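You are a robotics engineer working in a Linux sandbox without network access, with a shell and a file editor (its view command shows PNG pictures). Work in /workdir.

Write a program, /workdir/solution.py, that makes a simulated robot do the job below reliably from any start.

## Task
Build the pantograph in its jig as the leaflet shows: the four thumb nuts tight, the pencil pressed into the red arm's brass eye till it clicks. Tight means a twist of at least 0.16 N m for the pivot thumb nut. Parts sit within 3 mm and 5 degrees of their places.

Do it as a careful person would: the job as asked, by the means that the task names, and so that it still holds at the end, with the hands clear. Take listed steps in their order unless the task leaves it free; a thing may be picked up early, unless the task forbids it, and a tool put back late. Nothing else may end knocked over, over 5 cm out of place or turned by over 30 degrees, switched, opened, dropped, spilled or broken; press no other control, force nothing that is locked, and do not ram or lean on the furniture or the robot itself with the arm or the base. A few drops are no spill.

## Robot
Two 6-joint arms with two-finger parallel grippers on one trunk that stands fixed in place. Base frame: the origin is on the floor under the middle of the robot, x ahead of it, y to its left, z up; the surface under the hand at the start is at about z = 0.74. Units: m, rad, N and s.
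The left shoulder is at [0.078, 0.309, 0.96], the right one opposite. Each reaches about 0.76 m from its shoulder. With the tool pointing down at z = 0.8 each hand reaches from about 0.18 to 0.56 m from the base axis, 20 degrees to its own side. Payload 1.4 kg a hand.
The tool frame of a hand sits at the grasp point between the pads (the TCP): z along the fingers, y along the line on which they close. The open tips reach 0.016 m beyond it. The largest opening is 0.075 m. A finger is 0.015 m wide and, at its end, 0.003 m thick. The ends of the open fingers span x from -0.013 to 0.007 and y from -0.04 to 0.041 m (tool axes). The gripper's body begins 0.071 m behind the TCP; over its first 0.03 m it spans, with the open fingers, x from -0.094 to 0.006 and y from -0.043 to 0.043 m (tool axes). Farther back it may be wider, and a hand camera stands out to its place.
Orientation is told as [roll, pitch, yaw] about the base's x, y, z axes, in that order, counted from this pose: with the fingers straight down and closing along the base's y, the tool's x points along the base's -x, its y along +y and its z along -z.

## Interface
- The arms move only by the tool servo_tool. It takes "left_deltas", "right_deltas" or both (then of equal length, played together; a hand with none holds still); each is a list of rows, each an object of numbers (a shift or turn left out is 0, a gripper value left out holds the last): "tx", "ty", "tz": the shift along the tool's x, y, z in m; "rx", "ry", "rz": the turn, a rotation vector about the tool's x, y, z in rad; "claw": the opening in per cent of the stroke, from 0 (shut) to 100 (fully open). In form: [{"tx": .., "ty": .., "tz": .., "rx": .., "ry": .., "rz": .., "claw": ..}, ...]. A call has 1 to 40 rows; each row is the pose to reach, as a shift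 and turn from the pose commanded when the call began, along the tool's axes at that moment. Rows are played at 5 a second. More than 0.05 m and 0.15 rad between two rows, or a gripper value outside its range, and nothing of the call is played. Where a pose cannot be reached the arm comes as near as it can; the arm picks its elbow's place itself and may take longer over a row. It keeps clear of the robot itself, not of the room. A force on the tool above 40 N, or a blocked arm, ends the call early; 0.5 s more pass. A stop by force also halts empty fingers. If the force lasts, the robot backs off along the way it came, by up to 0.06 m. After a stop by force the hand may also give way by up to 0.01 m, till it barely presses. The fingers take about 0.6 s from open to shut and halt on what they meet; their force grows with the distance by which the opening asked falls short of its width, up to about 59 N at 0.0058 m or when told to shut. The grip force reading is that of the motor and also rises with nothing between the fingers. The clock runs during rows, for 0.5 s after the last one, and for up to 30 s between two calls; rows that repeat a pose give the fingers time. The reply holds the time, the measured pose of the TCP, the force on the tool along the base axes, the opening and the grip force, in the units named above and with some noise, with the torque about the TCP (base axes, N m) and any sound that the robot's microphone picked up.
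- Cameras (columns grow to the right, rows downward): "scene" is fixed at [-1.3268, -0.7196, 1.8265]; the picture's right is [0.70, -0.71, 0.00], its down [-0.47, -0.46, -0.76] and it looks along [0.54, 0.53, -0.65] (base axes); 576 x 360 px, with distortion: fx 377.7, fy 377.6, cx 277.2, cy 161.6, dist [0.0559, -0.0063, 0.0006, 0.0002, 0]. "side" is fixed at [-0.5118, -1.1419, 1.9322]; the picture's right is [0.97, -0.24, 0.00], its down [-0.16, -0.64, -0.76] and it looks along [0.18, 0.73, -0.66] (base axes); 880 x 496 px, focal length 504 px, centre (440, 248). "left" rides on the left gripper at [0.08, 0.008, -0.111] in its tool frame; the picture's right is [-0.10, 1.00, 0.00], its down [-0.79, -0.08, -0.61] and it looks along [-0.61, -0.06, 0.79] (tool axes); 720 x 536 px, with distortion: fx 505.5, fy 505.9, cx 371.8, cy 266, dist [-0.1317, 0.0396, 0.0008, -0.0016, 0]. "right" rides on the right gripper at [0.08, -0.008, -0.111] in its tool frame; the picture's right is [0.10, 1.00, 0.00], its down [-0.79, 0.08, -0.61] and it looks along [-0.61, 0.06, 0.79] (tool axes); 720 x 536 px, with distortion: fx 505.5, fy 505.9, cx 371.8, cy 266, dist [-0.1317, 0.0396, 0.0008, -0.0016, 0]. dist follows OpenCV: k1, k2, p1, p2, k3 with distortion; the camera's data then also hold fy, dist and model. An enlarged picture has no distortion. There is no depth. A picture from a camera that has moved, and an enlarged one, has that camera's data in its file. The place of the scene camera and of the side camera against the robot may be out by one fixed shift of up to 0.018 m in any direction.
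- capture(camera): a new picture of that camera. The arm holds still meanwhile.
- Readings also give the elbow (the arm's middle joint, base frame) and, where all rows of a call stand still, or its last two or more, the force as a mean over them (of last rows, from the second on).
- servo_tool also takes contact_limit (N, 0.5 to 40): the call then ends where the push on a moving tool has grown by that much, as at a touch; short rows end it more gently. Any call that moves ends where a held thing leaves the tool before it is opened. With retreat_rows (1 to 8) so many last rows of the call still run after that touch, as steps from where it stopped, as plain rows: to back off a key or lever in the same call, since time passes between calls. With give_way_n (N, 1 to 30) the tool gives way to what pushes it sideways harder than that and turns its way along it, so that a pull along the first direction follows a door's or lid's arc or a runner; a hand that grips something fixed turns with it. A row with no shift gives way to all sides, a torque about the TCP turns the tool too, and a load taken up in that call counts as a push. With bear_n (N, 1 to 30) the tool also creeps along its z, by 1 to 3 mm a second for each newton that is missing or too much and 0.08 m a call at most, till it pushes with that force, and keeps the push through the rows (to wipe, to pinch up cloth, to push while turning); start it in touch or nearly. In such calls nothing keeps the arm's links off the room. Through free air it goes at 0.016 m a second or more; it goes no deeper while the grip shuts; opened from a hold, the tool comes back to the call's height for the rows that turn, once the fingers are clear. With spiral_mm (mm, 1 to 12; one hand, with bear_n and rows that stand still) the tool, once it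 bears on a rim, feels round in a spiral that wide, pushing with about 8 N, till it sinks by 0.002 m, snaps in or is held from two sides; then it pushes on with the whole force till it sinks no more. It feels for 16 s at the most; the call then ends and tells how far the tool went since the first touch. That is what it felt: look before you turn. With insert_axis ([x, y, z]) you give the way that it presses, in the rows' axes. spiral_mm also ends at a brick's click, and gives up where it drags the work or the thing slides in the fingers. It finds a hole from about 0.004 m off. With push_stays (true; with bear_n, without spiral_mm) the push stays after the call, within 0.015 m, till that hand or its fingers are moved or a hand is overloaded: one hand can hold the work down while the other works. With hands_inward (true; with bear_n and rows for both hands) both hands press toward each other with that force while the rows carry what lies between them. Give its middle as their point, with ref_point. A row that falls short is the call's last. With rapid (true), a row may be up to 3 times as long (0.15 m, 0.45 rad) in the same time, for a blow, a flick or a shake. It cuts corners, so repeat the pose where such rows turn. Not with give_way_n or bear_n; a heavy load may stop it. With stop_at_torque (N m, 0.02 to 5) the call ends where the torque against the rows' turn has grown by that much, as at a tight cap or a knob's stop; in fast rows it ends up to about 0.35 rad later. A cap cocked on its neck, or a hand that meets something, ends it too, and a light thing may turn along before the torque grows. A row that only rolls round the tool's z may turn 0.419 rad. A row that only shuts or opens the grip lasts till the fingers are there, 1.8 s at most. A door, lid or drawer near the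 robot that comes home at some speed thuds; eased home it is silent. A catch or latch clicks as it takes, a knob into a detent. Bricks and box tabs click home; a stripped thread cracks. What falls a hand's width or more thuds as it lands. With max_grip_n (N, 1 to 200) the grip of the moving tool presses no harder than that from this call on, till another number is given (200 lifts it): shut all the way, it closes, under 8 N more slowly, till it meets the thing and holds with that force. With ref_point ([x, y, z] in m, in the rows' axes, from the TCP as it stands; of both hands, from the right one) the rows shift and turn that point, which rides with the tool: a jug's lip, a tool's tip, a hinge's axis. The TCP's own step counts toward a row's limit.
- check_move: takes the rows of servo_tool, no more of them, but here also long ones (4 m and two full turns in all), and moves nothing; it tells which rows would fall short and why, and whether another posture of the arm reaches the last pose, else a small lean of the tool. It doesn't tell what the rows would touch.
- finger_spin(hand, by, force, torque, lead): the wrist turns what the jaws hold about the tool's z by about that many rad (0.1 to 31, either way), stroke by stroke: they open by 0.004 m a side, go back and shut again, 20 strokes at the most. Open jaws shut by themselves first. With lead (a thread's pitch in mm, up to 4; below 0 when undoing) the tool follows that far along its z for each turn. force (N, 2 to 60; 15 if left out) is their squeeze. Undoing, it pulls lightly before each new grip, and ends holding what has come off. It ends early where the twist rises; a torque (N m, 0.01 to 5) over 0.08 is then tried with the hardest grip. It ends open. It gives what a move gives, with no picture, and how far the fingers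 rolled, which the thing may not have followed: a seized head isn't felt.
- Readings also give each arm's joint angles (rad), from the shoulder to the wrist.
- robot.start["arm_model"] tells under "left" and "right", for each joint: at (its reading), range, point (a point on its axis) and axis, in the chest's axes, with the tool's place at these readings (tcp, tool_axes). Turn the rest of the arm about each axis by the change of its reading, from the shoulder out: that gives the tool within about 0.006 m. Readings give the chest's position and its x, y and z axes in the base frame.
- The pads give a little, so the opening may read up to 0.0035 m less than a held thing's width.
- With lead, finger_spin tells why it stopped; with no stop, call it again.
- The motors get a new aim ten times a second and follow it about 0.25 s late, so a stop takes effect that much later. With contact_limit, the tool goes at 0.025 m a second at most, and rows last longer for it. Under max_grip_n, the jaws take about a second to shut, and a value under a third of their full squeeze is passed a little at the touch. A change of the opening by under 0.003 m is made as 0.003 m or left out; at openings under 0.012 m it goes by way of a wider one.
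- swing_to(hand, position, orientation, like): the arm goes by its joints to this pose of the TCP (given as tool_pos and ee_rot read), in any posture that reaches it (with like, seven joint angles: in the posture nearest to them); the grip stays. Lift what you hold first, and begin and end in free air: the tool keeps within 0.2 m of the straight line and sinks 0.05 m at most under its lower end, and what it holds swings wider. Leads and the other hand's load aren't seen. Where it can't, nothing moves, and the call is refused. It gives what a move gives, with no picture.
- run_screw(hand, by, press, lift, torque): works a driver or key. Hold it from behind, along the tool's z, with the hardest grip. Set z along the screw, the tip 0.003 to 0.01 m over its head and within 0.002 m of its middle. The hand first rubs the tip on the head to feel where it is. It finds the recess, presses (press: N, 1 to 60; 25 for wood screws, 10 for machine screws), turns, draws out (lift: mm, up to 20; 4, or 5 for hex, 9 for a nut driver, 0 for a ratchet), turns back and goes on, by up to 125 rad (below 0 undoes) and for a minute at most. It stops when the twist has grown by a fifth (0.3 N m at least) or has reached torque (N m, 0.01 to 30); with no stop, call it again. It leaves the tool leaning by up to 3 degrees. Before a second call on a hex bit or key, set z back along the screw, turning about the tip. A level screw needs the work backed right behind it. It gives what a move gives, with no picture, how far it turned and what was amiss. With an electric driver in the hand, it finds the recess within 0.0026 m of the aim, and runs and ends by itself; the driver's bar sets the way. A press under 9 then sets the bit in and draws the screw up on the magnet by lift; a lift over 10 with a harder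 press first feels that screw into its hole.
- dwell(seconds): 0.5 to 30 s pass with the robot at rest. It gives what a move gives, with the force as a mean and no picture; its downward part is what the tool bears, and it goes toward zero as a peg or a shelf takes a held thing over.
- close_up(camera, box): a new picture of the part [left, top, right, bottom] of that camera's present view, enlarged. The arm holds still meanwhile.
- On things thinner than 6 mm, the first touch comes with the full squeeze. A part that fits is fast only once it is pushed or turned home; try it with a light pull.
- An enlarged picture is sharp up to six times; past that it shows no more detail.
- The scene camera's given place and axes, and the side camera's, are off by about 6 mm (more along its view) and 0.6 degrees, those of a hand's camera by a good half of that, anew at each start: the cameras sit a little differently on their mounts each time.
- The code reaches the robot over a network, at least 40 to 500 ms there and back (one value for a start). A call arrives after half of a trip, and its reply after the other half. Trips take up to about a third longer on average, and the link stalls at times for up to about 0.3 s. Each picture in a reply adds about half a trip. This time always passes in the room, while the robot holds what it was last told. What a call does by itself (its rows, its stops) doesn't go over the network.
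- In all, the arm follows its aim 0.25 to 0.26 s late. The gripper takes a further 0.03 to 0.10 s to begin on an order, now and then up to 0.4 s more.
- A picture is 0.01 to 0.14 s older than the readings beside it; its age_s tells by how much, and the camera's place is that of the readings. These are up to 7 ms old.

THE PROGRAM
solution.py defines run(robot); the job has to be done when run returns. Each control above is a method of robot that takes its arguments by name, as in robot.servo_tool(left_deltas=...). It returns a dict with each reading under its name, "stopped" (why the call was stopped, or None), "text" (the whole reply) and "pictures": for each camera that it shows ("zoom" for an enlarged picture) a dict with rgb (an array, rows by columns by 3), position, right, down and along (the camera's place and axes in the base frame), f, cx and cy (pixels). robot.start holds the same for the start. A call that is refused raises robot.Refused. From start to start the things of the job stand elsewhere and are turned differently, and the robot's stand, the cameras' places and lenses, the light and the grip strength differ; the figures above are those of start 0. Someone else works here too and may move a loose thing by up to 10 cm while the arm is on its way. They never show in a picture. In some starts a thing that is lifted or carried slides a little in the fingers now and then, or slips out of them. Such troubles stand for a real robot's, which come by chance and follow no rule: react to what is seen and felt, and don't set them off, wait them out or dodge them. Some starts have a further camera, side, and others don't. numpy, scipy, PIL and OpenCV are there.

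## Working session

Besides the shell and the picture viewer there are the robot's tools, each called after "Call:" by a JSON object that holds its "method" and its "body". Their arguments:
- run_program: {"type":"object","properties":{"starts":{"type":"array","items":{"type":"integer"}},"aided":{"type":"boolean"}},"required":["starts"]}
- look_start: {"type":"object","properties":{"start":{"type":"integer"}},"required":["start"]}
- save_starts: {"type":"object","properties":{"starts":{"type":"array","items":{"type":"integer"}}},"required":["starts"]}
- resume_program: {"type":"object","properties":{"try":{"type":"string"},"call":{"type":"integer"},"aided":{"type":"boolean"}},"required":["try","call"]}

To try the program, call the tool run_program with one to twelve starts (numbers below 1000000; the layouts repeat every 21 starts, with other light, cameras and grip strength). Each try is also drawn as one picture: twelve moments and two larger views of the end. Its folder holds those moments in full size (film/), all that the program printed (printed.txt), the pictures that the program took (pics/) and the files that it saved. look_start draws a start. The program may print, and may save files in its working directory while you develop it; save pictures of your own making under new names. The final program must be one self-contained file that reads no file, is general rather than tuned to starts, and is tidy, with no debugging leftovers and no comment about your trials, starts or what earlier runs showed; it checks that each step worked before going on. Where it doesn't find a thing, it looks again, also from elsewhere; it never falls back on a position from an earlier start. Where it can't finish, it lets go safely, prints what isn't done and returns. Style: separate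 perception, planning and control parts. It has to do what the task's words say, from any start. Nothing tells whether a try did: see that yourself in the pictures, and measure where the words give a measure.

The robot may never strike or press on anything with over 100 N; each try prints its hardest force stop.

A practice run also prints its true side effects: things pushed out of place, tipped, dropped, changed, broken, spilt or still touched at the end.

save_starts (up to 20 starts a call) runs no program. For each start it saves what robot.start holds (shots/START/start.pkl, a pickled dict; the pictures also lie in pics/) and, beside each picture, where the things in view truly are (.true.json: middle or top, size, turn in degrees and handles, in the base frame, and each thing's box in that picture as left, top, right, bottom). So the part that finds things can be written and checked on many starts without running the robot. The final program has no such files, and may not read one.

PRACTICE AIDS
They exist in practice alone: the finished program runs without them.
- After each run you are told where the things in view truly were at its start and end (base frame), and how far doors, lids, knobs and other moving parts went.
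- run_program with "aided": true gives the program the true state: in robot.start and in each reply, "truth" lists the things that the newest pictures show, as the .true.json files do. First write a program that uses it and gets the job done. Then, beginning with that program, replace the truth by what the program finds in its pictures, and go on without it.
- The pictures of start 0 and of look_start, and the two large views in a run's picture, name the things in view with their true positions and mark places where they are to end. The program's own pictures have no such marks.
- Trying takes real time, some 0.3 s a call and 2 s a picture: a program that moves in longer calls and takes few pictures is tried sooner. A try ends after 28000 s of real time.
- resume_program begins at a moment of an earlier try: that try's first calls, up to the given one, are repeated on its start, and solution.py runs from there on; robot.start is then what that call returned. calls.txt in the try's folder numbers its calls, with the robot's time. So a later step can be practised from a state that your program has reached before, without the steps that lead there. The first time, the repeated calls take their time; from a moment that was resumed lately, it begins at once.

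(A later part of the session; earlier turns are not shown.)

```bash
cd /workdir; cat src/64_planner.py src/70_arm.py
```

```text
# ----------------------------------------------------------------------------
# Planning: which hand takes a part, how, and by which way
# ----------------------------------------------------------------------------

Move = namedtuple("Move", "cost strain arm grasp goal final")
Strokes = namedtuple("Strokes", "cost arm lean first last")
Press = namedtuple("Press", "cost arm tool")
HOVER = 0.045
CRUISE = TABLE + 0.095
FINGER_ROOM = 0.012
NUT_OPENING = NUT_WIDTH + 0.02
PRESS_DEPTH = 0.001
AWKWARD = 9


def posture_cost(arm, tools):
    """How awkward tool poses are for an arm: more where it has had trouble, and infinite out of its reach."""
    q = arm.calibration.motors(tools)
    room = joint_room(q)
    lean = np.arccos(np.clip(-tools[:, 2, 2], -1, 1))
    cost = 0.8 * lean ** 2 + 0.15 * q[:, 5] ** 2 + 2 * np.clip(1 - room / 0.12, 0, 1) + np.clip(1.2 - q[:, 2], 0, 1) ** 2 * 2
    cost[room <= 0] = np.inf
    for T in arm.troubles:
        alike = np.einsum("nab,ab->n", tools[:, :3, :3], T[:3, :3]) > 1 + 2 * np.cos(0.3)
        cost += 2 * (alike & (np.linalg.norm(tools[:, :3, 3] - T[:3, 3], axis=1) < 0.06))
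    rearmost = (tools[:, 0, :3] @ HAND_OUTLINE.T).min(1) + tools[:, 0, 3] - arm.chain.shoulder[0]
    for k in np.flatnonzero((room > 0) & (rearmost < 0.18)):
        gap = arm.chain.body_room(q[k])
        cost[k] += np.interp(gap, (0.012, 0.035), (3, 0)) if gap > 0.012 else np.inf
    return cost


def hand_costs(arm, terrain, tools, opening):
    costs = posture_cost(arm, tools)
    reached = np.isfinite(costs)
    if reached.any():
        costs[reached] += terrain.crowding(tools[reached], opening)
    return costs


def sight_cost(tool):
    """The camera measures an upright post in the fingers well only from its side, which it sees as the hand leans."""
    return np.interp(-tool[2, 0], (-0.4, -0.15, 0, 0.35), (10, 4, 1.5, 0))


def holding_costs(arm, terrain, kind, poses):
    """The cost of each grasp on a part at each pose, at its best symmetry, and that symmetry."""
    grasps, symmetries = grasps_of(kind), symmetries_of(kind)
    tools = np.array(poses)[:, None, None] @ symmetries @ np.array([grasp.tool for grasp in grasps])[:, None]
    costs = np.full(tools.shape[:3], np.inf)
    fit = (abs(tools[..., 2, 1]) < 0.2) & (tools[..., 2, 2] < -0.3)
    raised = tools[fit].copy()
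    raised[:, 2, 3] += HOVER
    costs[fit] = posture_cost(arm, tools[fit]) + 0.3 * posture_cost(arm, raised)
    widths = np.array([grasp.width for grasp in grasps])[:, None]
    for width in np.unique(widths):
        chosen = np.isfinite(costs) & (widths == width)
        if chosen.any():
            costs[chosen] += terrain.crowding(tools[chosen], width + FINGER_ROOM)
    return costs.min(2), costs.argmin(2)


def relay_poses(scene, terrain, kind, attitude=None):
    """Places on the jig, or on the arms that lie in it, where a part can be put down to be taken anew."""
    shape, poses = SHAPES[kind], []
    if kind in BARS:
        turns, spots = [rz(np.pi + a) for a in np.radians([-40, -20, 0, 12, 24, 36])], (0.07, 0.107, 0.14)
        spots = itertools.product(spots, np.arange(-0.12, 0.121, 0.015))
    else:
        if attitude is None and kind in POSTS + ("pencil",):
            attitude = ry(np.pi / 2)
        turns = [np.eye(3)] if attitude is None else [rz(a) @ attitude for a in np.arange(12) * np.pi / 6]
        spots = itertools.product((0.025, 0.107, 0.19), (-0.15, -0.075, 0, 0.075, 0.15))
    for (x, y), R in itertools.product(spots, turns):
        T = scene.jig @ pose(np.array([x, y, 0]) - R @ shape.middle * (1, 1, 0), R)
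        points = apply(T, shape.skin)
        points[:, 2] -= points[:, 2].min()
        rise = -terrain.over(points * (1, 1, 0))
        floor = rise[:, 3].max()
        bearing = points[rise[:, 0] > floor - 0.0015]
        if kind in BARS:
            along = (bearing - apply(T, shape.middle)) @ T[:3, 0]
            steady = len(along) and min(along.max(), -along.min()) > 0.035 and floor < TABLE + SHOULDER + ARM_THICKNESS + 0.002
        else:
            sockets = np.linalg.norm(points[:, None, :2] - apply(scene.jig, list(SEAT.values()))[:, :2], axis=2)
            steady = len(bearing) == len(points) and sockets.min() > 0.025 and floor < scene.jig[2, 3] + 0.002
        if steady:
            poses.append(shifted(T, Z * (floor - apply(T, shape.corners)[:, 2].min())))
    return poses


def plan_move(scene, arms, thing, goal):
    """The first move of the cheapest way to bring a thing to its goal, with up to two relays, or None."""
    terrain, kind = Terrain(scene, thing), thing.kind.removesuffix(" in stand")
    grasps, symmetries = grasps_of(kind), symmetries_of(kind)
    base = np.array([2 + grasp.cost for grasp in grasps])
    for relays in (False, True):
        poses = [terrain.rested(thing.shape, thing.pose), goal] + (relay_poses(scene, terrain, kind) if relays else [])
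        costs, turns = map(np.array, zip(*(holding_costs(arm, terrain, kind, poses) for arm in arms)))
        if kind in POSTS:
            costs[:, 1] += [sight_cost(goal @ grasp.tool) for grasp in grasps]
        left = np.where(np.arange(len(poses)) == 1, 0, np.inf)
        for _ in range(2):
            onward = (costs + left[:, None]).min(1)
            left = np.minimum(left, (costs + onward[:, None] + base + 1).min((0, 2)))
            left[0] = np.inf
        total = costs[:, :1] + costs + left[:, None] + base
        a, p, g = np.unravel_index(total.argmin(), total.shape)
        if total[a, p, g] < (np.inf if relays else 8):
            first, second = symmetries[turns[a, 0, g]], symmetries[turns[a, p, g]]
            grasp = grasps[g]._replace(tool=first @ grasps[g].tool, point=apply(first, grasps[g].point))
            return Move(total[a, p, g], costs[a, 0, g], arms[a], grasp, poses[p] @ second @ inv(first), p == 1)
        if np.isinf(costs[:, 0]).all():
            break
    return None


def plan_set_down(scene, arm):
    """Where the held thing is best put down just as it is held, or None."""
    terrain = Terrain(scene, arm.held)
    poses = relay_poses(scene, terrain, arm.held.kind, arm.load[:3, :3])
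    costs = hand_costs(arm, terrain, np.array(poses) @ inv(arm.hold), arm.grasp.width + FINGER_ROOM) if poses else [np.inf]
    return poses[np.argmin(costs)] if np.isfinite(min(costs)) else None


def plan_pinch(scene, arms, thing):
    """A rough pinch of any part of a thing that is hard to grasp, to bring it onto the jig, or None."""
    terrain, options = Terrain(scene, thing), []
    start = terrain.rested(thing.shape, thing.pose)
    for arm, yaw, lean, spin in itertools.product(arms, np.linspace(-0.9, 0.9, 13), np.radians([20, 35, *range(44, 72, 3)]),
                                                  (0, -0.4, 0.4, -0.75, 0.75)):
        R = tool_turn(heading(thing.middle - arm.chain.shoulder) + yaw, lean) @ rz(spin)
        points = apply(start, thing.shape.fine_skin) @ R
        tips = np.unique(np.round(points * (1, 0, 1) / 0.002), axis=0) * 0.002 + (0, points[:, 1].mean(), -0.011)
        tools = np.tile(pose(R=R), (len(tips), 1, 1))
        tools[:, :3, 3] = tips @ R.T
        reached = joint_room(arm.calibration.motors(tools)) > 0
        if not reached.any():
            continue
        tips, tools = tips[reached], tools[reached]
        tips[:, 1], widths, leeway = pinches(points, tips)
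        tools[:, :3, 3] = tips @ R.T
        widths = np.ceil(widths / 0.004) * 0.004
        for width in np.unique(widths[(leeway > 0) & (widths < STROKE - FINGER_ROOM)]):
            chosen = (leeway > 0) & (widths == width)
            costs = hand_costs(arm, terrain, tools[chosen], width + FINGER_ROOM) + 6 / leeway[chosen] + 3 * abs(spin) + 20 * width
            tool = inv(start) @ tools[chosen][costs.argmin()]
            grasp = Grasp(tool, apply(tool, Z * 0.011), width, False, 0, True)
            options.append(Move(AWKWARD + costs.min(), costs.min(), arm, grasp, None, False))
    return min((option for option in options if np.isfinite(option.cost)), key=lambda option: option.cost, default=None)


def can_hold(arm, terrain, T):
    """Whether the hand has room and reach to hold its load at T, give or take a little."""
    return np.isfinite(hand_costs(arm, terrain, (shifted(T, Z * 0.003) @ inv(arm.hold))[None], arm.opening)[0])


def plan_press(scene, arms, point):
    """How the shut fingertips are best set on a point, or None."""
    terrain, options = Terrain(scene), []
    for arm in arms:
        tools = np.array([pad_tool(point + Z * 0.004, lean, heading(point - arm.chain.shoulder) + yaw, PRESS_DEPTH)
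                          for yaw in np.linspace(-1.2, 1.2, 9) for lean in LEANS[3:13]])
        costs = hand_costs(arm, terrain, tools, 0) + arm.parked
        options.append(Press(costs.min(), arm, shifted(tools[costs.argmin()], -Z * 0.004)))
    return min((option for option in options if np.isfinite(option.cost)), key=lambda option: option.cost, default=None)


def plan_strokes(scene, arms, nut, middle):
    """The arm, the lean and the yaws between which a nut on its stud is best turned, or None."""
    terrain, yaws, options = Terrain(scene, nut), np.arange(2.6, -2.6, -0.05), []
    for arm, lean in itertools.product(arms, LEANS[LEANS > -0.2]):
        tools = np.array([pad_tool(middle, lean, yaw, WHEEL_DEPTH) for yaw in yaws])
        costs = hand_costs(arm, terrain, tools, NUT_OPENING)
        for count in (4, 6, 8, 10, 13, 16, 20, 25, 30, 36, 44, 52, 60):
            windows = np.lib.stride_tricks.sliding_window_view(costs, count + 1)
            totals = 0.5 * (windows.max(1) + windows.mean(1)) + 90 / count
            best = totals.argmin()
            options.append(Strokes(totals[best], arm, lean, yaws[best], yaws[best + count]))
    best = min(options, key=lambda option: option.cost)
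    return best if np.isfinite(best.cost) else None


def transit(arm, terrain, goal, opening):
    """A route to the goal's joint angles on which the hand and its load pass over everything."""
    points = np.vstack(hand_points(opening) + ((apply(arm.hold, arm.held.shape.skin),) if arm.held else ()))
    speed = arm.chain.jacobian((arm.q + goal) / 2) @ (goal - arm.q)
    count = int(max(norm(speed[:3]) / 0.03, norm(speed[3:]) / 0.1, abs(goal - arm.q).max() / 0.12)) + 1
    route = np.linspace(arm.q, goal, count + 1)
    tools = np.array([arm.calibration.tool(q, 0) for q in route])
    room = np.array([terrain.over(apply(T, points))[:, -1].min() for T in tools])
    if count > 1:
        lowest = np.array([apply(T, points)[:, 2].min() for T in tools])
        under_way = np.linalg.norm(tools[:, None, :2, 3] - tools[[0, -1], :2, 3], axis=2).min(1) > 0.05
        lift = np.clip(np.maximum(0.025 - room, (CRUISE - lowest) * under_way), 0, 0.3)
        lift = np.max(lift[:, None] - 0.015 * abs(np.arange(count + 1) - np.arange(count + 1)[:, None]), 0)
        route = [q if rise <= 0 else np.clip(arm.calibration.motors(shifted(T, Z * rise)), *JOINT_RANGE.T)
                 for q, T, rise in zip(route, tools, lift)]
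    return list(route) + [goal]


def view_pose(arm, terrain, point, distance, yaws=None, steepness=(0, 1)):
    """Joint angles from which the hand's camera looks down on a point, or None.

    It stays farther off where it has to, or where the sine of its line of sight would leave the range of steepness.
    """
    mount = arm.calibration.mount
    sight = unit(mount[:3, :3] @ (0, -0.2, 1))
    yaws = heading(point - arm.chain.shoulder) + np.linspace(-1.2, 1.2, 9) if yaws is None else yaws
    turns = [tool_turn(yaw, lean) for yaw in yaws for lean in np.linspace(-0.3, 1, 14)]
    steps = (0, 0.04, 0.08, 0.12, 0.16, 0.2)
    tools = np.array([pose(point - R @ (mount[:3, 3] + sight * (distance + farther)), R) for farther in steps for R in turns])
    fall = -tools[:, 2, :3] @ sight
    costs = 40 * np.repeat(steps, len(turns)) - 1.5 * fall + 40 * abs(fall - np.clip(fall, *steepness))
    if terrain:
        costs += hand_costs(arm, terrain, tools, STROKE)
    else:
        costs += np.where(tools[:, 2, 3] > TABLE + 0.16, posture_cost(arm, tools), np.inf)
    return arm.calibration.motors(tools[costs.argmin()]) if np.isfinite(costs.min()) else None

# ----------------------------------------------------------------------------
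# Control: one arm. Its joints are springs with friction, so each is aimed past its goal.
# ----------------------------------------------------------------------------

STIFFNESS = np.array([80, 75, 80, 10, 10, 10.0])
LAG = np.array([6.5, 8, 9, 12, 12.5, 12]) / 1000
LAG_BY_LOAD = np.array([0, 1.7, 1.2, 4, 4, 0]) / 1000
SAG_BY_LOAD = np.array([0, -0.3, -0.5, 2, 0, 0]) / 1000
SCATTER = np.array([1.8, 3.5, 5, 3, 2.2, 2.2]) / 1000
SHOULDER_JOINT = np.eye(6)[1]
HOME = np.array([-0.6, 0.0, 1.55, 1.35, np.pi / 2, 0])
SUBSETS = np.array(list(itertools.product((False, True), repeat=6)))


class Trouble(Exception):
    """A step did not go as planned."""


class Stop(Trouble):
    """The robot ended a move early."""


def servo_row(step, opening):
    row = dict(zip(("tx", "ty", "tz", "rx", "ry", "rz"), map(float, to_twist(step))))
    return row if opening is None else dict(row, claw=float(np.clip(100 * opening / STROKE, 0, 100)))


def fewest_joints(J, miss):
    """A step of the joints against a miss. Each joint that moves adds its scatter, so few are used."""
    options = []
    for subset in SUBSETS[1:]:
        step, used = np.zeros(6), J[:, subset]
        step[subset] = np.linalg.solve(used.T @ used + np.eye(subset.sum()) / 0.05 ** 2, used.T @ miss)
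        options.append((norm(miss - J @ step) ** 2 + norm(used * SCATTER[subset]) ** 2 + 0.01 * subset.sum(), step))
    return min(options, key=lambda option: option[0])[1]


class Arm:
    def __init__(self, robot, name):
        start = robot.start
        self.robot, self.name = robot, name
        first, second = start["arm_model"][name]["point"][:2]
        self.chain = Chain(-1 if name == "left" else 1, np.add(start["chest position"], [*first[:2], second[2]]))
        self.q, self.slack, self.clicked = np.delete(start[name + "_joint angles"], 2), np.zeros(6), False
        self.read(start)
        self.aim = self.q.copy()
        mount = inv(self.chain.tool(self.q)) @ reported_pose(start["pictures"][name])
        self.calibration = Calibration(self.chain, mount)
        self.held = self.hold = self.grasp = self.taken_at = self.last_picture = None
        self.home, self.parked, self.in_step, self.troubles = HOME, False, True, []

    @property
    def pose(self):
        return self.calibration.tool(self.q, self.slack)

    @property
    def load(self):
        """The pose of the held thing."""
        return self.pose @ self.hold

    @property
    def empty(self):
        return self.opening < 0.002

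    def spans(self, width):
        """Whether the shut fingers have something of this width between them."""
        return abs(self.opening + 0.001 - width) < 0.003

    def read(self, reply, route=()):
        """Takes in a reply's readings. route is the way that the joints were meant to come."""
        q = np.delete(reply[self.name + "_joint angles"], 2)
        T = self.chain.tool(q)
        R = Rotation.from_euler("xyz", reply[self.name + "_ee_rot"]).as_matrix() @ DOWN
        miss = np.r_[reply[self.name + "_tool_pos"] - T[:3, 3], rotvec(R @ T[:3, :3].T)]
        weight = np.r_[5, 5, 5, 1, 1, 1]
        J = self.chain.jacobian(q) * weight[:, None]
        self.arrive(q + np.linalg.solve(J.T @ J + np.eye(6), J.T @ (miss * weight)), route)
        self.opening = reply[self.name + "_opening"]
        self.push = reply[self.name + "_contact_force"][2]
        self.clicked |= any(word in str(reply.get("heard")) for word in ("click", "snap"))

    def arrive(self, q, route=()):
        slack = np.clip(self.slack - (q - self.q) / PLAY, -1, 1)
        for point in route:
            slack = np.where(abs(q - point) > 0.012, np.sign(point - q), slack)
        self.q, self.slack = q, slack

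    def picture(self, box=None):
        if box is None:
            data = self.robot.capture(camera=self.name)["pictures"][self.name]
        else:
            data = self.robot.close_up(camera=self.name, box=[int(side) for side in box])["pictures"]["zoom"]
        self.arrive(self.chain.joints(reported_pose(data) @ inv(self.calibration.mount)))
        self.last_picture = data
        return data

    def play(self, aims, opening=None, route=(), **options):
        """Plays joint aims as rows, with further rows where a step is too long. There is one opening, or one for each aim."""
        steps, last, pace = [], self.aim, 2 if options.get("rapid") else 1
        for aim, width in zip(np.clip(aims, *HARD_RANGE.T), np.broadcast_to(opening, len(aims))):
            speeds = [self.chain.jacobian(q) @ (aim - last) for q in (last, (last + aim) / 2, aim)]
            count = int(max(max(norm(v[:3]) / 0.046, norm(v[3:]) / 0.14) for v in speeds) / pace) + 1
            steps += [(q, width) for q in np.linspace(last, aim, count + 1)[1:]]
            last = aim
        while steps:
            batch, steps, origin = steps[:40], steps[40:], inv(self.chain.tool(self.aim))
            rows = [servo_row(origin @ self.chain.tool(aim), width) for aim, width in batch]
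            reply = self.robot.servo_tool(**{self.name + "_deltas": rows}, **options)
            self.aim = batch[-1][0]
            self.read(reply, route)
            if reply["stopped"] or "out of reach" in reply["text"]:
                self.synchronise()
                raise Stop(f"the {self.name} arm was stopped: {reply['stopped'] or 'out of reach'}")

    def synchronise(self):
        """Rows count from the commanded pose, which stops and shortfalls change: this sets it outright."""
        self.aim = np.clip(self.q + self.lead(self.q, 0), *HARD_RANGE.T)
        T = self.chain.tool(self.aim)
        orientation = Rotation.from_matrix(T[:3, :3] @ DOWN).as_euler("xyz")
        self.in_step = False
        with contextlib.suppress(self.robot.Refused):
            self.read(self.robot.swing_to(hand=self.name, position=T[:3, 3].tolist(), orientation=orientation.tolist(),
                                          like=np.insert(self.aim, 2, 0).tolist()))
            self.in_step = True

    def lead(self, q, direction):
        """How far past its goal each joint has to be aimed; direction runs from -1 to 1."""
        load = self.chain.weight(q)
        return SAG_BY_LOAD * load + direction * (LAG + LAG_BY_LOAD * abs(load))

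    def run(self, route, opening=None, forces=None, point=(0, 0, 0), fingers_first=False, **options):
        """Takes the joints along a route. forces, one for each step, are to act at a point of the tool.

        Where the fingers open first, the arm stops pushing before they do.
        """
        trail, aims, pause = self.q, [], []
        for k, q in enumerate(route):
            trail = q - np.clip(q - trail, -0.004, 0.004)
            direction = (q - trail) / 0.004
            aims.append(q + self.lead(q, direction) + self.calibration.x[Calibration.SLACK] * direction)
            if forces is not None:
                aims[-1] = aims[-1] + self.chain.jacobian(q, point)[:3].T @ forces[k] / STIFFNESS
        aims += aims[-1:]
        if fingers_first:
            pause = [self.q + self.lead(self.q, 0)] * (2 if opening > self.opening else 0)
            aims = (pause[:1] or [self.aim]) + aims
        self.play(pause + aims, [None] * len(pause) + [opening] * len(aims), route[:-1], **options)

    def lowering(self, drop, point):
        """A route on which the shoulder alone lowers a point of the tool."""
        turn = -drop / self.chain.jacobian(self.q, point)[2, 1]
        return [self.q + SHOULDER_JOINT * turn * k for k in ((0.3, 0.65, 1, 1) if drop else (0,))]

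    def work(self, stages, point, drop=0.0):
        """Lowers the held thing by drop, then takes it through stages.

        A stage is the thing's pose (None to stay), the force at its point by then, and a number of rows.
        """
        point = apply(self.hold, point)
        route = self.lowering(drop, point)
        forces = [0 * Z] * len(route)
        start = self.calibration.tool(route[-1], self.slack) @ self.hold
        for T, force, count in stages:
            shares = np.linspace(0, 1, count + 1)[1:]
            route += [route[-1] if T is None else self.calibration.motors(between(start, T, k) @ inv(self.hold))
                      for k in shares]
            forces += [forces[-1] + (force - forces[-1]) * k for k in shares]
            start = start if T is None else T
        self.run(route, forces=forces, point=point)

    def line(self, T, step=0.02):
        """The joints' route for a straight move of the tool."""
        start, miss = self.pose, self.miss(T)
        count = int(max(norm(miss[:3]), 0.3 * norm(miss[3:])) / step) + 1
        return [self.calibration.motors(between(start, T, k)) for k in np.linspace(0, 1, count + 1)[1:]]

    def move(self, T, step=0.02, **options):
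        self.run(self.line(T, step), **options)

    def rise(self, height, step=0.012, start=None, **options):
        """Raises the tool, and draws it in where the arm would come too near to being straight."""
        T = shifted(self.pose if start is None else start, Z * height)
        inward = unit((self.chain.shoulder - T[:3, 3]) * (1, 1, 0))
        while self.calibration.motors(T)[2] < min(JOINT_RANGE[2, 0], self.q[2]):
            T = shifted(T, inward * 0.002)
        self.move(T, step, **options)

    def miss(self, T, point=(0, 0, 0)):
        """The shift of a point of the tool and the turn that are left to reach T, in the base's axes."""
        now = self.pose
        return np.r_[apply(T, point) - apply(now, point), rotvec(T[:3, :3] @ now[:3, :3].T)]

    def settle(self, T, within, point=(0, 0, 0), landing=False, tries=8):
        """Nudges the joints till the tool is within the given shifts and turns of T.

        When landing, it is enough that the shoulder alone can bring it there.
        """
        for attempt in range(tries + 1):
            miss, J = self.miss(T, point), self.chain.jacobian(self.q, point)
            if landing:
                arc = J[:, 1] / J[2, 1]
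                miss, J = miss - arc * miss[2], J - np.outer(arc, J[2])
            miss, J = miss / within, J / within[:, None]
            if norm(miss) < 1 + 0.1 * attempt or attempt == tries:
                return norm(miss)
            step = fewest_joints(J, miss)
            direction = np.sign(step) * (abs(step) > 0.0005)
            step += self.calibration.x[Calibration.SLACK] * (self.slack + direction) * abs(direction)
            aim = self.q + step + self.lead(self.q, direction)
            self.play([aim + direction * np.clip((self.aim + 0.7 * step - aim) * direction, 0, 0.015)])

    def poise(self, T, point, within, height=0.005):
        """Brings the held thing, or else the tool, over T so that the shoulder alone can lower it there. Tells how far."""
        tool, point = (T @ inv(self.hold), apply(self.hold, point)) if self.held else (T, point)
        q = self.calibration.motors(tool)
        self.move(self.calibration.tool(q + SHOULDER_JOINT * height / self.chain.jacobian(q, point)[2, 1], 0), 0.008)
        self.settle(tool, within, point, landing=True)
        return -self.miss(tool, point)[2]

    def grip(self, opening, force=200):
        self.run([], opening, fingers_first=True, max_grip_n=force)
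```

```bash
cd /workdir; cat src/80_worker.py
```

```text
# ----------------------------------------------------------------------------
# Control: looking around, going about, and taking things
# ----------------------------------------------------------------------------

STOCK = {"pivot post": 3, "tracer post": 1, "anchor block": 1, "anchor arm": 1, "link arm": 2, "pencil arm": 1,
         "thumb nut": 4, "pencil in stand": 1, "post holder": 1}
LOOKOUTS = {"right": ((-0.07, -0.32), (0.08, -0.38), (0.27, -0.34), (0.29, -0.1), (-0.03, -0.1)),
            "left": ((0.29, 0.03), (0.1, 0.34), (-0.03, 0.05))}
SMALL_KINDS = tuple(kind for kind in STOCK if kind not in BARS)
GRASP_WITHIN = np.array([0.0015, 0.0015, 0.0015, 0.03, 0.03, 0.03])


def kinds_like(kind):
    """The kinds that are looked for together with one."""
    return BARS if kind in BARS else SMALL_KINDS + ("pencil",) * (kind == "pencil")


def zoom_box(picture, point, scale):
    """The part of a whole picture that shows a point's surroundings at a given number of pixels per metre."""
    size = np.array([picture.width, picture.height])
    half = size / 2 * np.clip(picture.scale(point) / scale, 0.2, 1)
    centre = np.clip(picture.project(point), half, size - half)
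    return np.r_[centre - half, centre + half]


class Worker:
    def __init__(self, robot):
        self.arms = [Arm(robot, "right"), Arm(robot, "left")]
        self.scene = Scene()
        self.random = np.random.default_rng(0)

    def look(self, arm):
        picture = self.scene.view(arm, arm.picture())
        self.scene.locate_hand(arm, picture)
        return picture

    def look_closely(self, arm, picture, point, scale):
        if scale < 1.3 * picture.scale(point):
            return picture
        return self.scene.view(arm, arm.picture(zoom_box(picture, point, scale)))

    def travel(self, arm, goal, opening=None):
        """Takes a hand to the goal's joint angles, with the other one out of the way."""
        for other in self.arms:
            if other is not arm and not other.parked:
                self.park(other)
        self.fly(arm, goal, opening)

    def fly(self, arm, goal, opening=None):
        if arm.parked or not arm.in_step:
            arm.synchronise()
        arm.parked = False
        route = [goal] if self.scene.jig is None or arm.calibration.last_fix is None else transit(
            arm, Terrain(self.scene, arm.held), goal, max(arm.opening, opening or 0))
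        arm.run(route, opening)

    def park(self, arm):
        self.fly(arm, arm.home)
        arm.parked = True

    def go_and_look(self, arm, point, distance=0.33, yaws=None, opening=STROKE, steepness=(0, 1)):
        terrain = Terrain(self.scene, arm.held) if arm.calibration.last_fix else None
        goal = view_pose(arm, terrain, point, distance, yaws, steepness)
        if goal is None:
            return None
        self.travel(arm, goal, None if arm.held else opening)
        return self.look(arm)

    def calibrate(self, arm):
        """Finds the jig with an arm's camera, and the fingers in front of it."""
        side = -arm.chain.side
        spots = [(x, y, TABLE) for x in (0.45, 0.36, 0.56) for y in (0.1, 0.33, -0.08, 0.22)]
        if self.scene.jig is not None:
            spots = 4 * [apply(self.scene.jig, (0.08, 0.05 * side, 0))]
        for spot in spots:
            self.go_and_look(arm, spot + self.random.uniform(-1, 1, 3) * (0.03, 0.03, 0), 0.38)
            if arm.calibration.last_fix:
                break
        else:
            raise Trouble(f"the {arm.name} camera does not find the jig")
        for turn in (0.5, -0.4, 0):
            pictures = []
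            for opening, swing in ((STROKE, turn), (0, -turn)):
                spot = apply(self.scene.jig, (0.05, 0.09 * side, 0))
                self.go_and_look(arm, spot, 0.27, [heading(spot - arm.chain.shoulder) + swing], opening)
                pictures.append((arm.last_picture, arm.opening))
            if locate_fingers(arm, pictures):
                return
        raise Trouble(f"the {arm.name} camera does not find the fingers")

    def survey(self, arms, kinds, enough):
        """Looks over the table, then from other sides and with the fingers otherwise, till enough is found."""
        first = not self.scene.things
        for variation, opening in ((not first, STROKE), (1, 0), (1, STROKE)):
            for arm, (x, y) in ((arm, spot) for arm in arms for spot in LOOKOUTS[arm.name]):
                if variation and enough():
                    return
                dx, dy, turn = self.random.uniform(-1, 1, 3) * (0.05, 0.05, 0.8) * variation
                point = apply(self.scene.jig, (x + dx, y + dy, -JIG_THICKNESS))
                yaws = heading(point - arm.chain.shoulder) + turn + np.linspace(-0.3, 0.3, 3)
                picture = self.go_and_look(arm, point, yaws=yaws, opening=opening) or self.go_and_look(arm, point)
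                if picture is not None:
                    self.scene.search(arm, picture, kinds)

    def prepare(self):
        for arm in self.arms:
            raised = shifted(arm.pose, Z * (1.04 - arm.pose[2, 3]))
            arm.run([np.clip(arm.calibration.motors(raised), *JOINT_RANGE.T), arm.home])
            arm.parked = True
        for arm in self.arms[::-1]:
            self.calibrate(arm)
        self.survey(self.arms, STOCK, lambda: all(len(self.scene.loose(kind)) >= count for kind, count in STOCK.items()))

    def inspect(self, arm, thing, tool=None):
        """Searches a thing's neighbourhood from close by, from the side on which it is to be taken. Tells what it saw."""
        yaw = heading(thing.middle - arm.chain.shoulder) if tool is None else heading(tool[:3, 1]) - np.pi / 2
        yaws = yaw + (0, 0.6, -0.6)[thing.misses % 3] + np.linspace(-0.3, 0.3, 5)
        distance = 0.3 if thing.kind in BARS else 0.21
        picture = (self.go_and_look(arm, thing.middle, distance, yaws, steepness=(0.68, 1))
                   or self.go_and_look(arm, thing.middle, distance, steepness=(0.68, 1)))
        score, thing.score, seen = thing.score, 0, []
        if picture is not None:
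            picture = self.look_closely(arm, picture, thing.middle, 500 / distance)
            seen = self.scene.search(arm, picture, kinds_like(thing.kind))
        if thing not in seen:
            thing.score = score
            self.scene.doubt(thing)
        return seen

    def seek(self, kinds, point, enough):
        """Searches round a point from several sides, till enough is found."""
        arm = self.nearest_arm(point)
        for turn, distance in ((0, 0.33), (0.6, 0.28), (-0.6, 0.28)):
            if not enough():
                yaws = heading(point - arm.chain.shoulder) + turn + np.linspace(-0.2, 0.2, 3)
                picture = self.go_and_look(arm, point, distance, yaws)
                if picture is not None:
                    self.scene.search(arm, picture, kinds)

    def nearest_arm(self, point):
        return min(self.arms, key=lambda arm: norm(point - arm.chain.shoulder) + 0.05 * arm.parked)

    def examine(self, arm, thing):
        """Measures a loose thing between the open fingers."""
        picture = self.look(arm)
        if thing.kind not in BARS:
            picture = self.look_closely(arm, picture, thing.middle, 4300)
        fit = self.scene.measure(picture, self.scene.materials(arm, picture), thing)
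        if fit and fit.support < 0.5:
            self.scene.doubt(thing)
            raise Trouble(f"the {thing.kind} is not where it was")
        if fit:
            thing.pose = fit.pose

    def take_hold(self, thing, move):
        arm, grasp = move.arm, move.grasp
        opening, pad = grasp.width + FINGER_ROOM, apply(inv(grasp.tool), grasp.point)
        self.travel(arm, arm.calibration.motors(shifted(thing.pose @ grasp.tool, Z * HOVER)), opening)
        arm.move(shifted(thing.pose @ grasp.tool, Z * 0.022), 0.012)
        self.examine(arm, thing)
        target = thing.pose @ grasp.tool
        arm.settle(shifted(target, Z * 0.02), GRASP_WITHIN * (1.5, 1.5, 4, 1.5, 1.5, 1.5), pad)
        arm.run(arm.lowering(arm.poise(target, pad, GRASP_WITHIN, 0.006), pad))
        arm.grip(0)
        if arm.empty or not (grasp.rough or arm.spans(grasp.width)):
            width = arm.opening
            arm.grip(max(opening, width + FINGER_ROOM))
            raise Trouble(f"the fingers closed to {width:.4f} m on the {thing.kind}")
        slip = to_twist(inv(arm.pose @ pose(pad)) @ target @ pose(pad)) * (1, 0, 1, 0, 1, 0)
        arm.held, arm.grasp, arm.hold = thing, grasp, pose(pad) @ from_twist(slip) @ pose(-pad) @ inv(grasp.tool)
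        arm.taken_at = thing.pose

    def pick(self, thing, move):
        self.take_hold(thing, move)
        tool = thing.pose @ move.grasp.tool
        if thing.kind == "pencil in stand":
            self.scene.things.append(Thing("pencil stand", thing.pose))
            thing.kind = "pencil"
            move.arm.rise(0.06, 0.005, tool)
        else:
            move.arm.rise(HOVER, start=tool)

    def press(self, point, force=8):
        """Presses a point of the work down with the shut fingertips."""
        plan = plan_press(self.scene, self.arms, point)
        if plan is None:
            raise Trouble("no hand can press the work down")
        arm, tip = plan.arm, apply(inv(plan.tool), point)
        self.travel(arm, arm.calibration.motors(shifted(plan.tool, Z * HOVER)), 0)
        self.look(arm)
        route = arm.lowering(arm.poise(plan.tool, tip, GRASP_WITHIN, 0.01), tip)
        arm.run(route + route[-1:] * 4, forces=np.outer([0] * len(route) + [0.3, 0.7, 1, 1], -Z * force), point=tip)
        arm.rise(HOVER)
        return arm

    def check_hold(self, arm):
        """Measures the hand against the jig, and the held thing against the hand."""
        if arm.empty:
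            raise Trouble(f"the {arm.held.kind} slipped out of the fingers")
        picture = self.look(arm)
        if arm.grasp.rough:
            return
        data = arm.last_picture
        if arm.held.kind not in BARS:
            data = arm.picture(zoom_box(picture, apply(arm.held.pose, arm.held.shape.middle), 6000))
        fit = locate_held(arm, data)
        if fit.support > 0.55:
            arm.hold = fit.pose

    def carry(self, arm, goal):
        """Brings the held thing over a goal, and measures how it is held."""
        self.travel(arm, arm.calibration.motors(shifted(goal, Z * 0.04) @ inv(arm.hold)))
        self.check_hold(arm)

    def let_go(self, arm):
        arm.held.pose, arm.held = arm.load, None
        arm.grip(arm.grasp.width + FINGER_ROOM)
        arm.rise(HOVER)

    def lay_down(self, arm, goal):
        arm.work([(shifted(goal, Z * 0.008), 0 * Z, 4), (shifted(goal, -Z * 0.002), 0 * Z, 4)], arm.held.shape.middle)
```

```bash
cd /workdir; cat src/85_skills.py src/90_job.py
```

```text
# ----------------------------------------------------------------------------
# Control: fitting the parts
# ----------------------------------------------------------------------------

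ASIDE = np.array([(0, 0), (0, 0), (2, 0), (-2, 0), (0, 1.3), (0, -1.3), (0, 0), (3.5, 0), (-3.5, 0),
                  (1.5, 1.3), (-1.5, -1.3), (1.5, -1.3), (-1.5, 1.3), (0, 0)]) / 1000
THREAD_LENGTH = 0.006
THREAD_PITCH = 0.001
MOST_TURNS = 10
TURNING_GRIP = 40
TIGHT = 0.22
HARDEST_PUSH = 31


def aside(arm):
    """Shifts to try round an aim; widest along the camera's line of sight, where it measures worst."""
    ahead = unit((arm.pose @ arm.calibration.mount)[:3, 2] * (1, 1, 0))
    return ASIDE @ [ahead, np.cross(Z, ahead)]


class Fitter(Worker):
    def plug(self, arm, seat):
        """Dips one corner of a square peg into its socket, pushes it into the socket's corner, and rights it."""
        block, terrain = arm.held.shape.pieces[0], Terrain(self.scene, arm.held)
        inward = np.sign(apply(inv(seat), arm.chain.shoulder)[:2])
        for corner in 2 * ((1, 1), (-1, -1), (1, -1), (-1, 1)):
            low = block.centre + block.half * (*inward * corner, -1)
            toward = unit(seat[:3, :3] @ (*inward * corner, 0))
            depth = self.scene.jig[2, 3] - apply(seat, low)[2]
            tilted = turned(seat, np.cross(Z, toward) * 0.0012 / block.half[0], apply(seat, low))
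            over = shifted(tilted, Z * (depth - 0.002) - toward * 0.004)
            if not (can_hold(arm, terrain, seat) and can_hold(arm, terrain, over)):
                continue
            arm.move(shifted(over, Z * 0.016) @ inv(arm.hold))
            self.check_hold(arm)
            drop = arm.poise(over, low, np.array([0.8, 0.8, 1, 30, 30, 10]) / 1000, 0.006)
            arm.work([(None, -Z * 3, 2), (shifted(over, toward * 0.004), toward * 4 - Z * 2.5, 4), (None, toward * 4 - Z * 2.5, 2),
                      (shifted(seat, Z * (depth - 0.006)), toward * 2 - Z * 3, 7), (seat, -Z * 5, 3)], low, drop + 0.001)
            off = apply(inv(seat) @ arm.load, low) - low
            if off[2] + abs(off[:2]).max() < 0.0035:
                return
            arm.rise(0.022, 0.004)
        raise Trouble(f"the {arm.held.kind} does not go into its socket")

    def thread(self, arm, goal, studs):
        """Lowers the holes of an arm, or of a nut, over their studs."""
        is_nut = arm.held.kind == "thumb nut"
        tips = apply(self.scene.jig, [SEAT[stud] + Z * (SEATED + STUD_TOP) for stud in studs[-2:]])
        over = shifted(goal, Z * (tips[0, 2] - goal[2, 3]))
        holes = apply(inv(over), tips)
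        within = np.array([0.5, 0.5, 1, 15, 15, 50 if is_nut else 6]) / 1000
        for shift in aside(arm) * (1 if is_nut else 0.7):
            arm.move(shifted(over, Z * 0.012) @ inv(arm.hold))
            self.check_hold(arm)
            drop = arm.poise(shifted(over, shift), holes.mean(0), within)
            arm.work([(None, -Z * 3, 3)] * is_nut, holes.mean(0), drop + 0.003)
            if not is_nut:
                arm.move(shifted(over, shift - Z * 0.011) @ inv(arm.hold), 0.003)
            if (apply(arm.load, holes) - tips)[:, 2].max() < (-0.004 if is_nut else -0.006):
                break
            arm.rise(0.022, 0.004)
        else:
            raise Trouble(f"the {arm.held.kind} does not go over its studs")
        if not is_nut:
            arm.work([(goal, 0 * Z, 5), (goal, -Z * 2, 2)], holes.mean(0))

    def tighten(self, nut, place):
        """Turns a nut down its thread, stroke by stroke, till its twist stops three strokes in a row."""
        middle = apply(place, Z * WHEEL)
        plan = plan_strokes(self.scene, self.arms, nut, middle)
        if plan is None:
            raise Trouble("no hand can turn the nut")
        arm, pad = plan.arm, pad_point(plan.lean, WHEEL_DEPTH)
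        yaws = np.linspace(plan.first, plan.last, int((plan.first - plan.last) / 0.2) + 2)

        def tools(rise):
            return [pad_tool(middle + Z * rise, plan.lean, yaw, WHEEL_DEPTH) for yaw in yaws]

        def route(rise):
            return [arm.calibration.motors(tool) for tool in tools(rise)]

        self.travel(arm, route(HOVER)[-1], NUT_OPENING)
        for part in np.array_split(route(0.025)[::-1], 2):
            arm.run(part)
            self.look(arm)
        height, way_in, stops = nut.pose[2, 3] - place[2, 3], [], 0
        for turns in np.arange(0, MOST_TURNS, (plan.first - plan.last) / (2 * np.pi)):
            rise = max(height - turns * THREAD_PITCH, 0.0015)
            arm.run(way_in + [route(rise + k)[0] for k in (0.004, 0.002, 0)], NUT_OPENING, fingers_first=True, rapid=True)
            self.straddle(arm, tools(rise)[0], pad)
            stroke = route(rise)
            stops = stops + 1 if self.twist(arm, stroke[1:], pad) else 0
            if arm.opening < NUT_WIDTH / 2:
                self.scene.doubt(nut)
            if not arm.spans(NUT_WIDTH):
                raise Trouble(f"the fingers closed to {arm.opening:.4f} m on the nut")
            if stops == 3:
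                arm.grip(NUT_OPENING)
                arm.rise(HOVER)
                return arm
            way_in = route(rise + 0.004)[np.linalg.norm(stroke - arm.q, axis=1).argmin():0:-1]
        raise Trouble("the nut does not come tight")

    @staticmethod
    def straddle(arm, tool, pad):
        """Settles the open fingers beside a nut, and comes anew from above if one of them has caught on it."""
        within = GRASP_WITHIN * (1.7, 1.7, 1.5, 2, 2, 4)
        for _ in range(3):
            if arm.miss(tool, pad)[2] > -0.008 and arm.settle(tool, within, pad, tries=4) < 2.5:
                return
            arm.rise(0.015, 0.005)
            arm.run(arm.lowering(arm.poise(tool, pad, within, 0.015), pad))
        raise Trouble("the fingers do not get round the nut")

    @staticmethod
    def twist(arm, stroke, pad):
        """Grips and turns, pressing lightly. Tells whether the twist of a tight nut ended the stroke."""
        try:
            arm.run(stroke, 0, [-2 * Z] * len(stroke), pad, fingers_first=True, rapid=True,
                    max_grip_n=TURNING_GRIP, stop_at_torque=TIGHT)
        except Stop as stop:
            if "torque" not in str(stop):
                raise
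            return True
        return False

    def enter_eye(self, arm, goal):
        """Puts the pencil's tip through the red arm's eye, and lowers it onto its collar."""
        eye = shifted(goal, Z * COLLAR)
        for shift in aside(arm):
            arm.move(shifted(eye, Z * 0.012) @ inv(arm.hold))
            self.check_hold(arm)
            drop = arm.poise(shifted(eye, 1.5 * shift), 0 * Z, np.array([0.8, 0.8, 1, 20, 20, 80]) / 1000)
            arm.work([(None, -Z, 2)], 0 * Z, drop + 0.006)
            if arm.load[2, 3] < eye[2, 3] - 0.005:
                arm.move(shifted(goal, Z * 0.003) @ inv(arm.hold), 0.004)
                if arm.load[2, 3] < goal[2, 3] + 0.012:
                    return
            arm.move(shifted(eye, Z * 0.012) @ inv(arm.hold), 0.004)
        raise Trouble("the pencil does not go into the eye")

    def press_home(self, arm, goal):
        """Presses the pencil ever harder till it clicks, and lets go of it. Tells whether it clicked."""
        arm.clicked = False
        for force in range(8, 52, 4):
            arm.work([(goal, -Z * (force - 4), 1), (goal, -Z * force, 3)], 0 * Z)
            if arm.clicked or arm.push > HARDEST_PUSH:
                break
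        arm.work([(None, -Z * 2, 1)], 0 * Z)
        self.let_go(arm)
        return arm.clicked
# ----------------------------------------------------------------------------
# The job: the leaflet's steps, each one checked, and what is done when one goes wrong
# ----------------------------------------------------------------------------

MOST_FAILURES = 10
SEATED_WITHIN = 0.002


def kinds_for(step):
    return ("pencil in stand", "pencil") if step.kind == "pencil" else (step.kind,)


class Job(Fitter):
    def __init__(self, robot):
        super().__init__(robot)
        self.setbacks = (Trouble, robot.Refused)
        self.ready, self.done, self.failures = False, set(), Counter()
        self.last_place = None

    def choose(self, step):
        """The loose part that is best taken for a step, and its first move, if it can be grasped."""
        def enough():
            return self.scene.loose(*kinds_for(step))

        if not enough() and self.last_place is not None:
            self.seek(kinds_like(step.kind), self.last_place, enough)
        if not enough():
            self.survey(self.arms, kinds_like(step.kind), enough)
        if not enough():
            raise Trouble(f"no {step.kind} is found")
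        options = [(thing, plan_move(self.scene, self.arms, thing, self.scene.jig @ step.place)) for thing in enough()]
        thing, move = min(options, key=lambda option: (option[1].cost if option[1] else 2 * AWKWARD) - 12 * min(option[0].score, 0.7))
        if thing.kind not in BARS and (move is None or move.strain > AWKWARD):
            pinch = plan_pinch(self.scene, self.arms, thing)
            if pinch and (move is None or pinch.strain < move.strain):
                move = pinch
        return thing, move

    def find(self, step):
        """Chooses a part, and makes sure by a close look that it lies where it is thought to."""
        checked = []
        for _ in range(8):
            thing, move = self.choose(step)
            self.last_place = thing.middle
            if thing in checked:
                return thing, move
            if move:
                checked += [thing] + self.inspect(move.arm, thing, thing.pose @ move.grasp.tool)
            else:
                checked += [thing] + self.inspect(self.nearest_arm(thing.middle), thing)
        raise Trouble(f"no {step.kind} is found")

    def fetch(self, step):
        """Brings a part over its place, by way of the jig where it has to be taken anew."""
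        for _ in range(6):
            thing, move = self.find(step)
            if move is None:
                self.scene.doubt(thing)
                break
            self.pick(thing, move)
            if move.goal is None:
                self.set_down(move.arm)
                continue
            self.carry(move.arm, move.goal)
            if move.final:
                return move
            self.lay_down(move.arm, move.goal)
            self.let_go(move.arm)
        raise Trouble(f"the {step.kind} cannot be brought to its place")

    def height_in_place(self, arm, thing, step):
        """How far a thing stands above its place, or None if it is not seen there from any of three sides."""
        place = nearest_alike(thing.kind, self.scene.jig @ step.place, thing.pose)
        middle = apply(place, thing.shape.middle)
        for turn in (None, 0.4, -0.4):
            if turn is None:
                picture = self.look(arm)
            else:
                yaws = heading(middle - arm.chain.shoulder) + turn + np.linspace(-0.2, 0.2, 3)
                picture = self.go_and_look(arm, middle, 0.3 if thing.kind in BARS else 0.2, yaws, steepness=(0.5, 0.75))
            if picture is None:
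                continue
            if thing.kind not in BARS:
                picture = self.look_closely(arm, picture, middle, 4300)
            fit = self.scene.measure_seated(picture, thing, place)
            off = apply(fit.pose, thing.shape.middle) - middle
            if fit.support > 0.6 and fit.count > 20 and norm(off[:2]) < 0.003 and off[2] > -0.003:
                thing.pose = shifted(place, Z * off[2])
                return off[2]
        return None

    def confirm(self, arm, thing, step):
        """Makes sure by sight that a thing sits in its place. One that hangs part way down is pressed home."""
        height = self.height_in_place(arm, thing, step)
        if height is not None and SEATED_WITHIN < height < (np.inf if step.studs else 0.0065):
            holes = [apply(inv(thing.pose) @ self.scene.jig, SEAT[stud])[0] for stud in step.studs]
            for x in [hole - np.copysign(0.03, hole) for hole in holes] or [0]:
                arm = self.press(apply(thing.pose, (x, 0, thing.shape.corners[:, 2].max())))
            height = self.height_in_place(arm, thing, step)
        if height is None or height > SEATED_WITHIN + 0.001:
            thing.seat = None
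            raise Trouble(f"the {thing.kind} does not sit in its place")
        thing.pose, thing.seat = shifted(thing.pose, -Z * height), step.name

    def perform(self, step):
        {"pencil": self.fit_pencil, "thumb nut": self.fit_nut, "joint": self.bed_down}.get(step.kind, self.fit_part)(step)
        self.done.add(step.name)

    def place(self, step):
        """Puts a part in its place, unless it is there already. Tells the part, and a hand that is near it."""
        thing = self.scene.seated(step.name)
        if thing:
            return thing, self.nearest_arm(thing.middle)
        move = self.fetch(step)
        thing = move.arm.held
        if step.studs:
            self.thread(move.arm, move.goal, step.studs)
        else:
            self.plug(move.arm, move.goal)
        thing.seat = step.name
        self.let_go(move.arm)
        return thing, move.arm

    def fit_part(self, step):
        thing, arm = self.place(step)
        self.confirm(arm, thing, step)

    def fit_nut(self, step):
        """A nut is lifted again only if it is seen perched on the stud's tip, as it may have caught the thread."""
        nut, arm = self.place(step)
        height = self.height_in_place(arm, nut, step)
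        if height is None:
            self.scene.doubt(nut)
        elif height > THREAD_LENGTH + 0.0035:
            nut.seat = None
            raise Trouble("the nut is not on its stud")
        arm = self.tighten(nut, self.scene.jig @ step.place)
        if not self.is_down(arm, nut, step) and not self.is_down(self.press_nut(nut), nut, step):
            raise Trouble("the nut is not down on the arms")

    def is_down(self, arm, nut, step):
        height = self.height_in_place(arm, nut, step)
        return height is not None and height < SEATED_WITHIN + 0.0005

    def press_nut(self, nut):
        return self.press(apply(nut.pose, Z * NUT_HEIGHT))

    def fit_pencil(self, step):
        """A pencil that already stands in the eye is not lifted again, as the whole frame might come with it."""
        pencil = self.scene.seated(step.name)
        if pencil:
            move = plan_move(self.scene, self.arms, pencil, pencil.pose)
            if move is None:
                raise Trouble("no hand can press the pencil")
            self.take_hold(pencil, move)
        else:
            move = self.fetch(step)
            pencil = move.arm.held
            self.enter_eye(move.arm, move.goal)
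        pencil.seat = step.name
        if not self.press_home(move.arm, move.goal):
            self.confirm(move.arm, pencil, step)
            raise Trouble("the pencil does not click in")

    def bed_down(self, step):
        """The pencil's push levers the frame up, so each joint is pressed back into its socket."""
        nut_step = next(other for other in NUT_STEPS if other.studs == step.studs)
        nut = self.scene.seated(nut_step.name)
        if not self.is_down(self.press_nut(nut), nut, nut_step):
            raise Trouble("the joint does not go down in its socket")

    def regroup(self, step):
        """After a setback: gets the hands empty and clear, and finds what has fallen."""
        for arm in self.arms:
            if not arm.parked:
                arm.troubles.append(arm.pose)
            if arm.held and arm.held.seat is None and arm.empty:
                self.recover_fallen(arm, step)
            else:
                self.release(arm)

    def release(self, arm):
        if arm.held is None:
            if arm.pose[2, 3] < CRUISE:
                arm.rise(HOVER, opening=arm.opening + FINGER_ROOM, fingers_first=True)
        elif arm.held.seat or arm.empty:
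            self.let_go(arm)
        else:
            self.set_down(arm)

    def recover_fallen(self, arm, step):
        thing, arm.held = arm.held, None
        self.scene.things.remove(thing)
        self.last_place = thing.middle * (1, 1, 0) + Z * TABLE
        arm.rise(0.03, opening=STROKE)
        near = norm(apply(self.scene.jig @ step.place, thing.shape.middle) - apply(thing.pose, thing.shape.middle)) < 0.06
        if near and self.height_in_place(arm, thing, step) is not None:
            thing.seat = step.name
            self.scene.things.append(thing)
            return
        count = len(self.scene.loose(thing.kind))
        self.seek(kinds_like(thing.kind), self.last_place, lambda: len(self.scene.loose(thing.kind)) > count)

    def set_down(self, arm):
        arm.rise(0.03, 0.008)
        goal = plan_set_down(self.scene, arm)
        if goal is None:
            goal = arm.taken_at
        self.carry(arm, goal)
        self.lay_down(arm, goal)
        self.let_go(arm)

    def next_step(self):
        """The step of the leaflet's first unfinished picture that has failed least."""
        for group in LEAFLET:
            steps = [step for step in group if step.name not in self.done]
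            if steps:
                return min(steps, key=lambda step: self.failures[step.name] // 2)
        return None

    def build(self):
        upset = None
        while (step := self.next_step()) and self.failures[step.name] < MOST_FAILURES:
            try:
                if upset:
                    self.regroup(upset)
                    upset = None
                if not self.ready:
                    self.prepare()
                    self.ready = True
                self.perform(step)
            except self.setbacks as setback:
                print(f"{step.name}: {setback}")
                self.failures[step.name] += 1
                upset = step

    def withdraw(self):
        for arm in self.arms:
            for action in (self.release, self.park):
                try:
                    action(arm)
                except self.setbacks as setback:
                    print(f"withdrawing the {arm.name} arm: {setback}")


def run(robot):
    job = Job(robot)
    job.build()
    job.withdraw()
    undone = [step.name for group in LEAFLET for step in group if step.name not in job.done]
    print("Not done: " + ", ".join(undone) if undone else "The pantograph is built.")
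```

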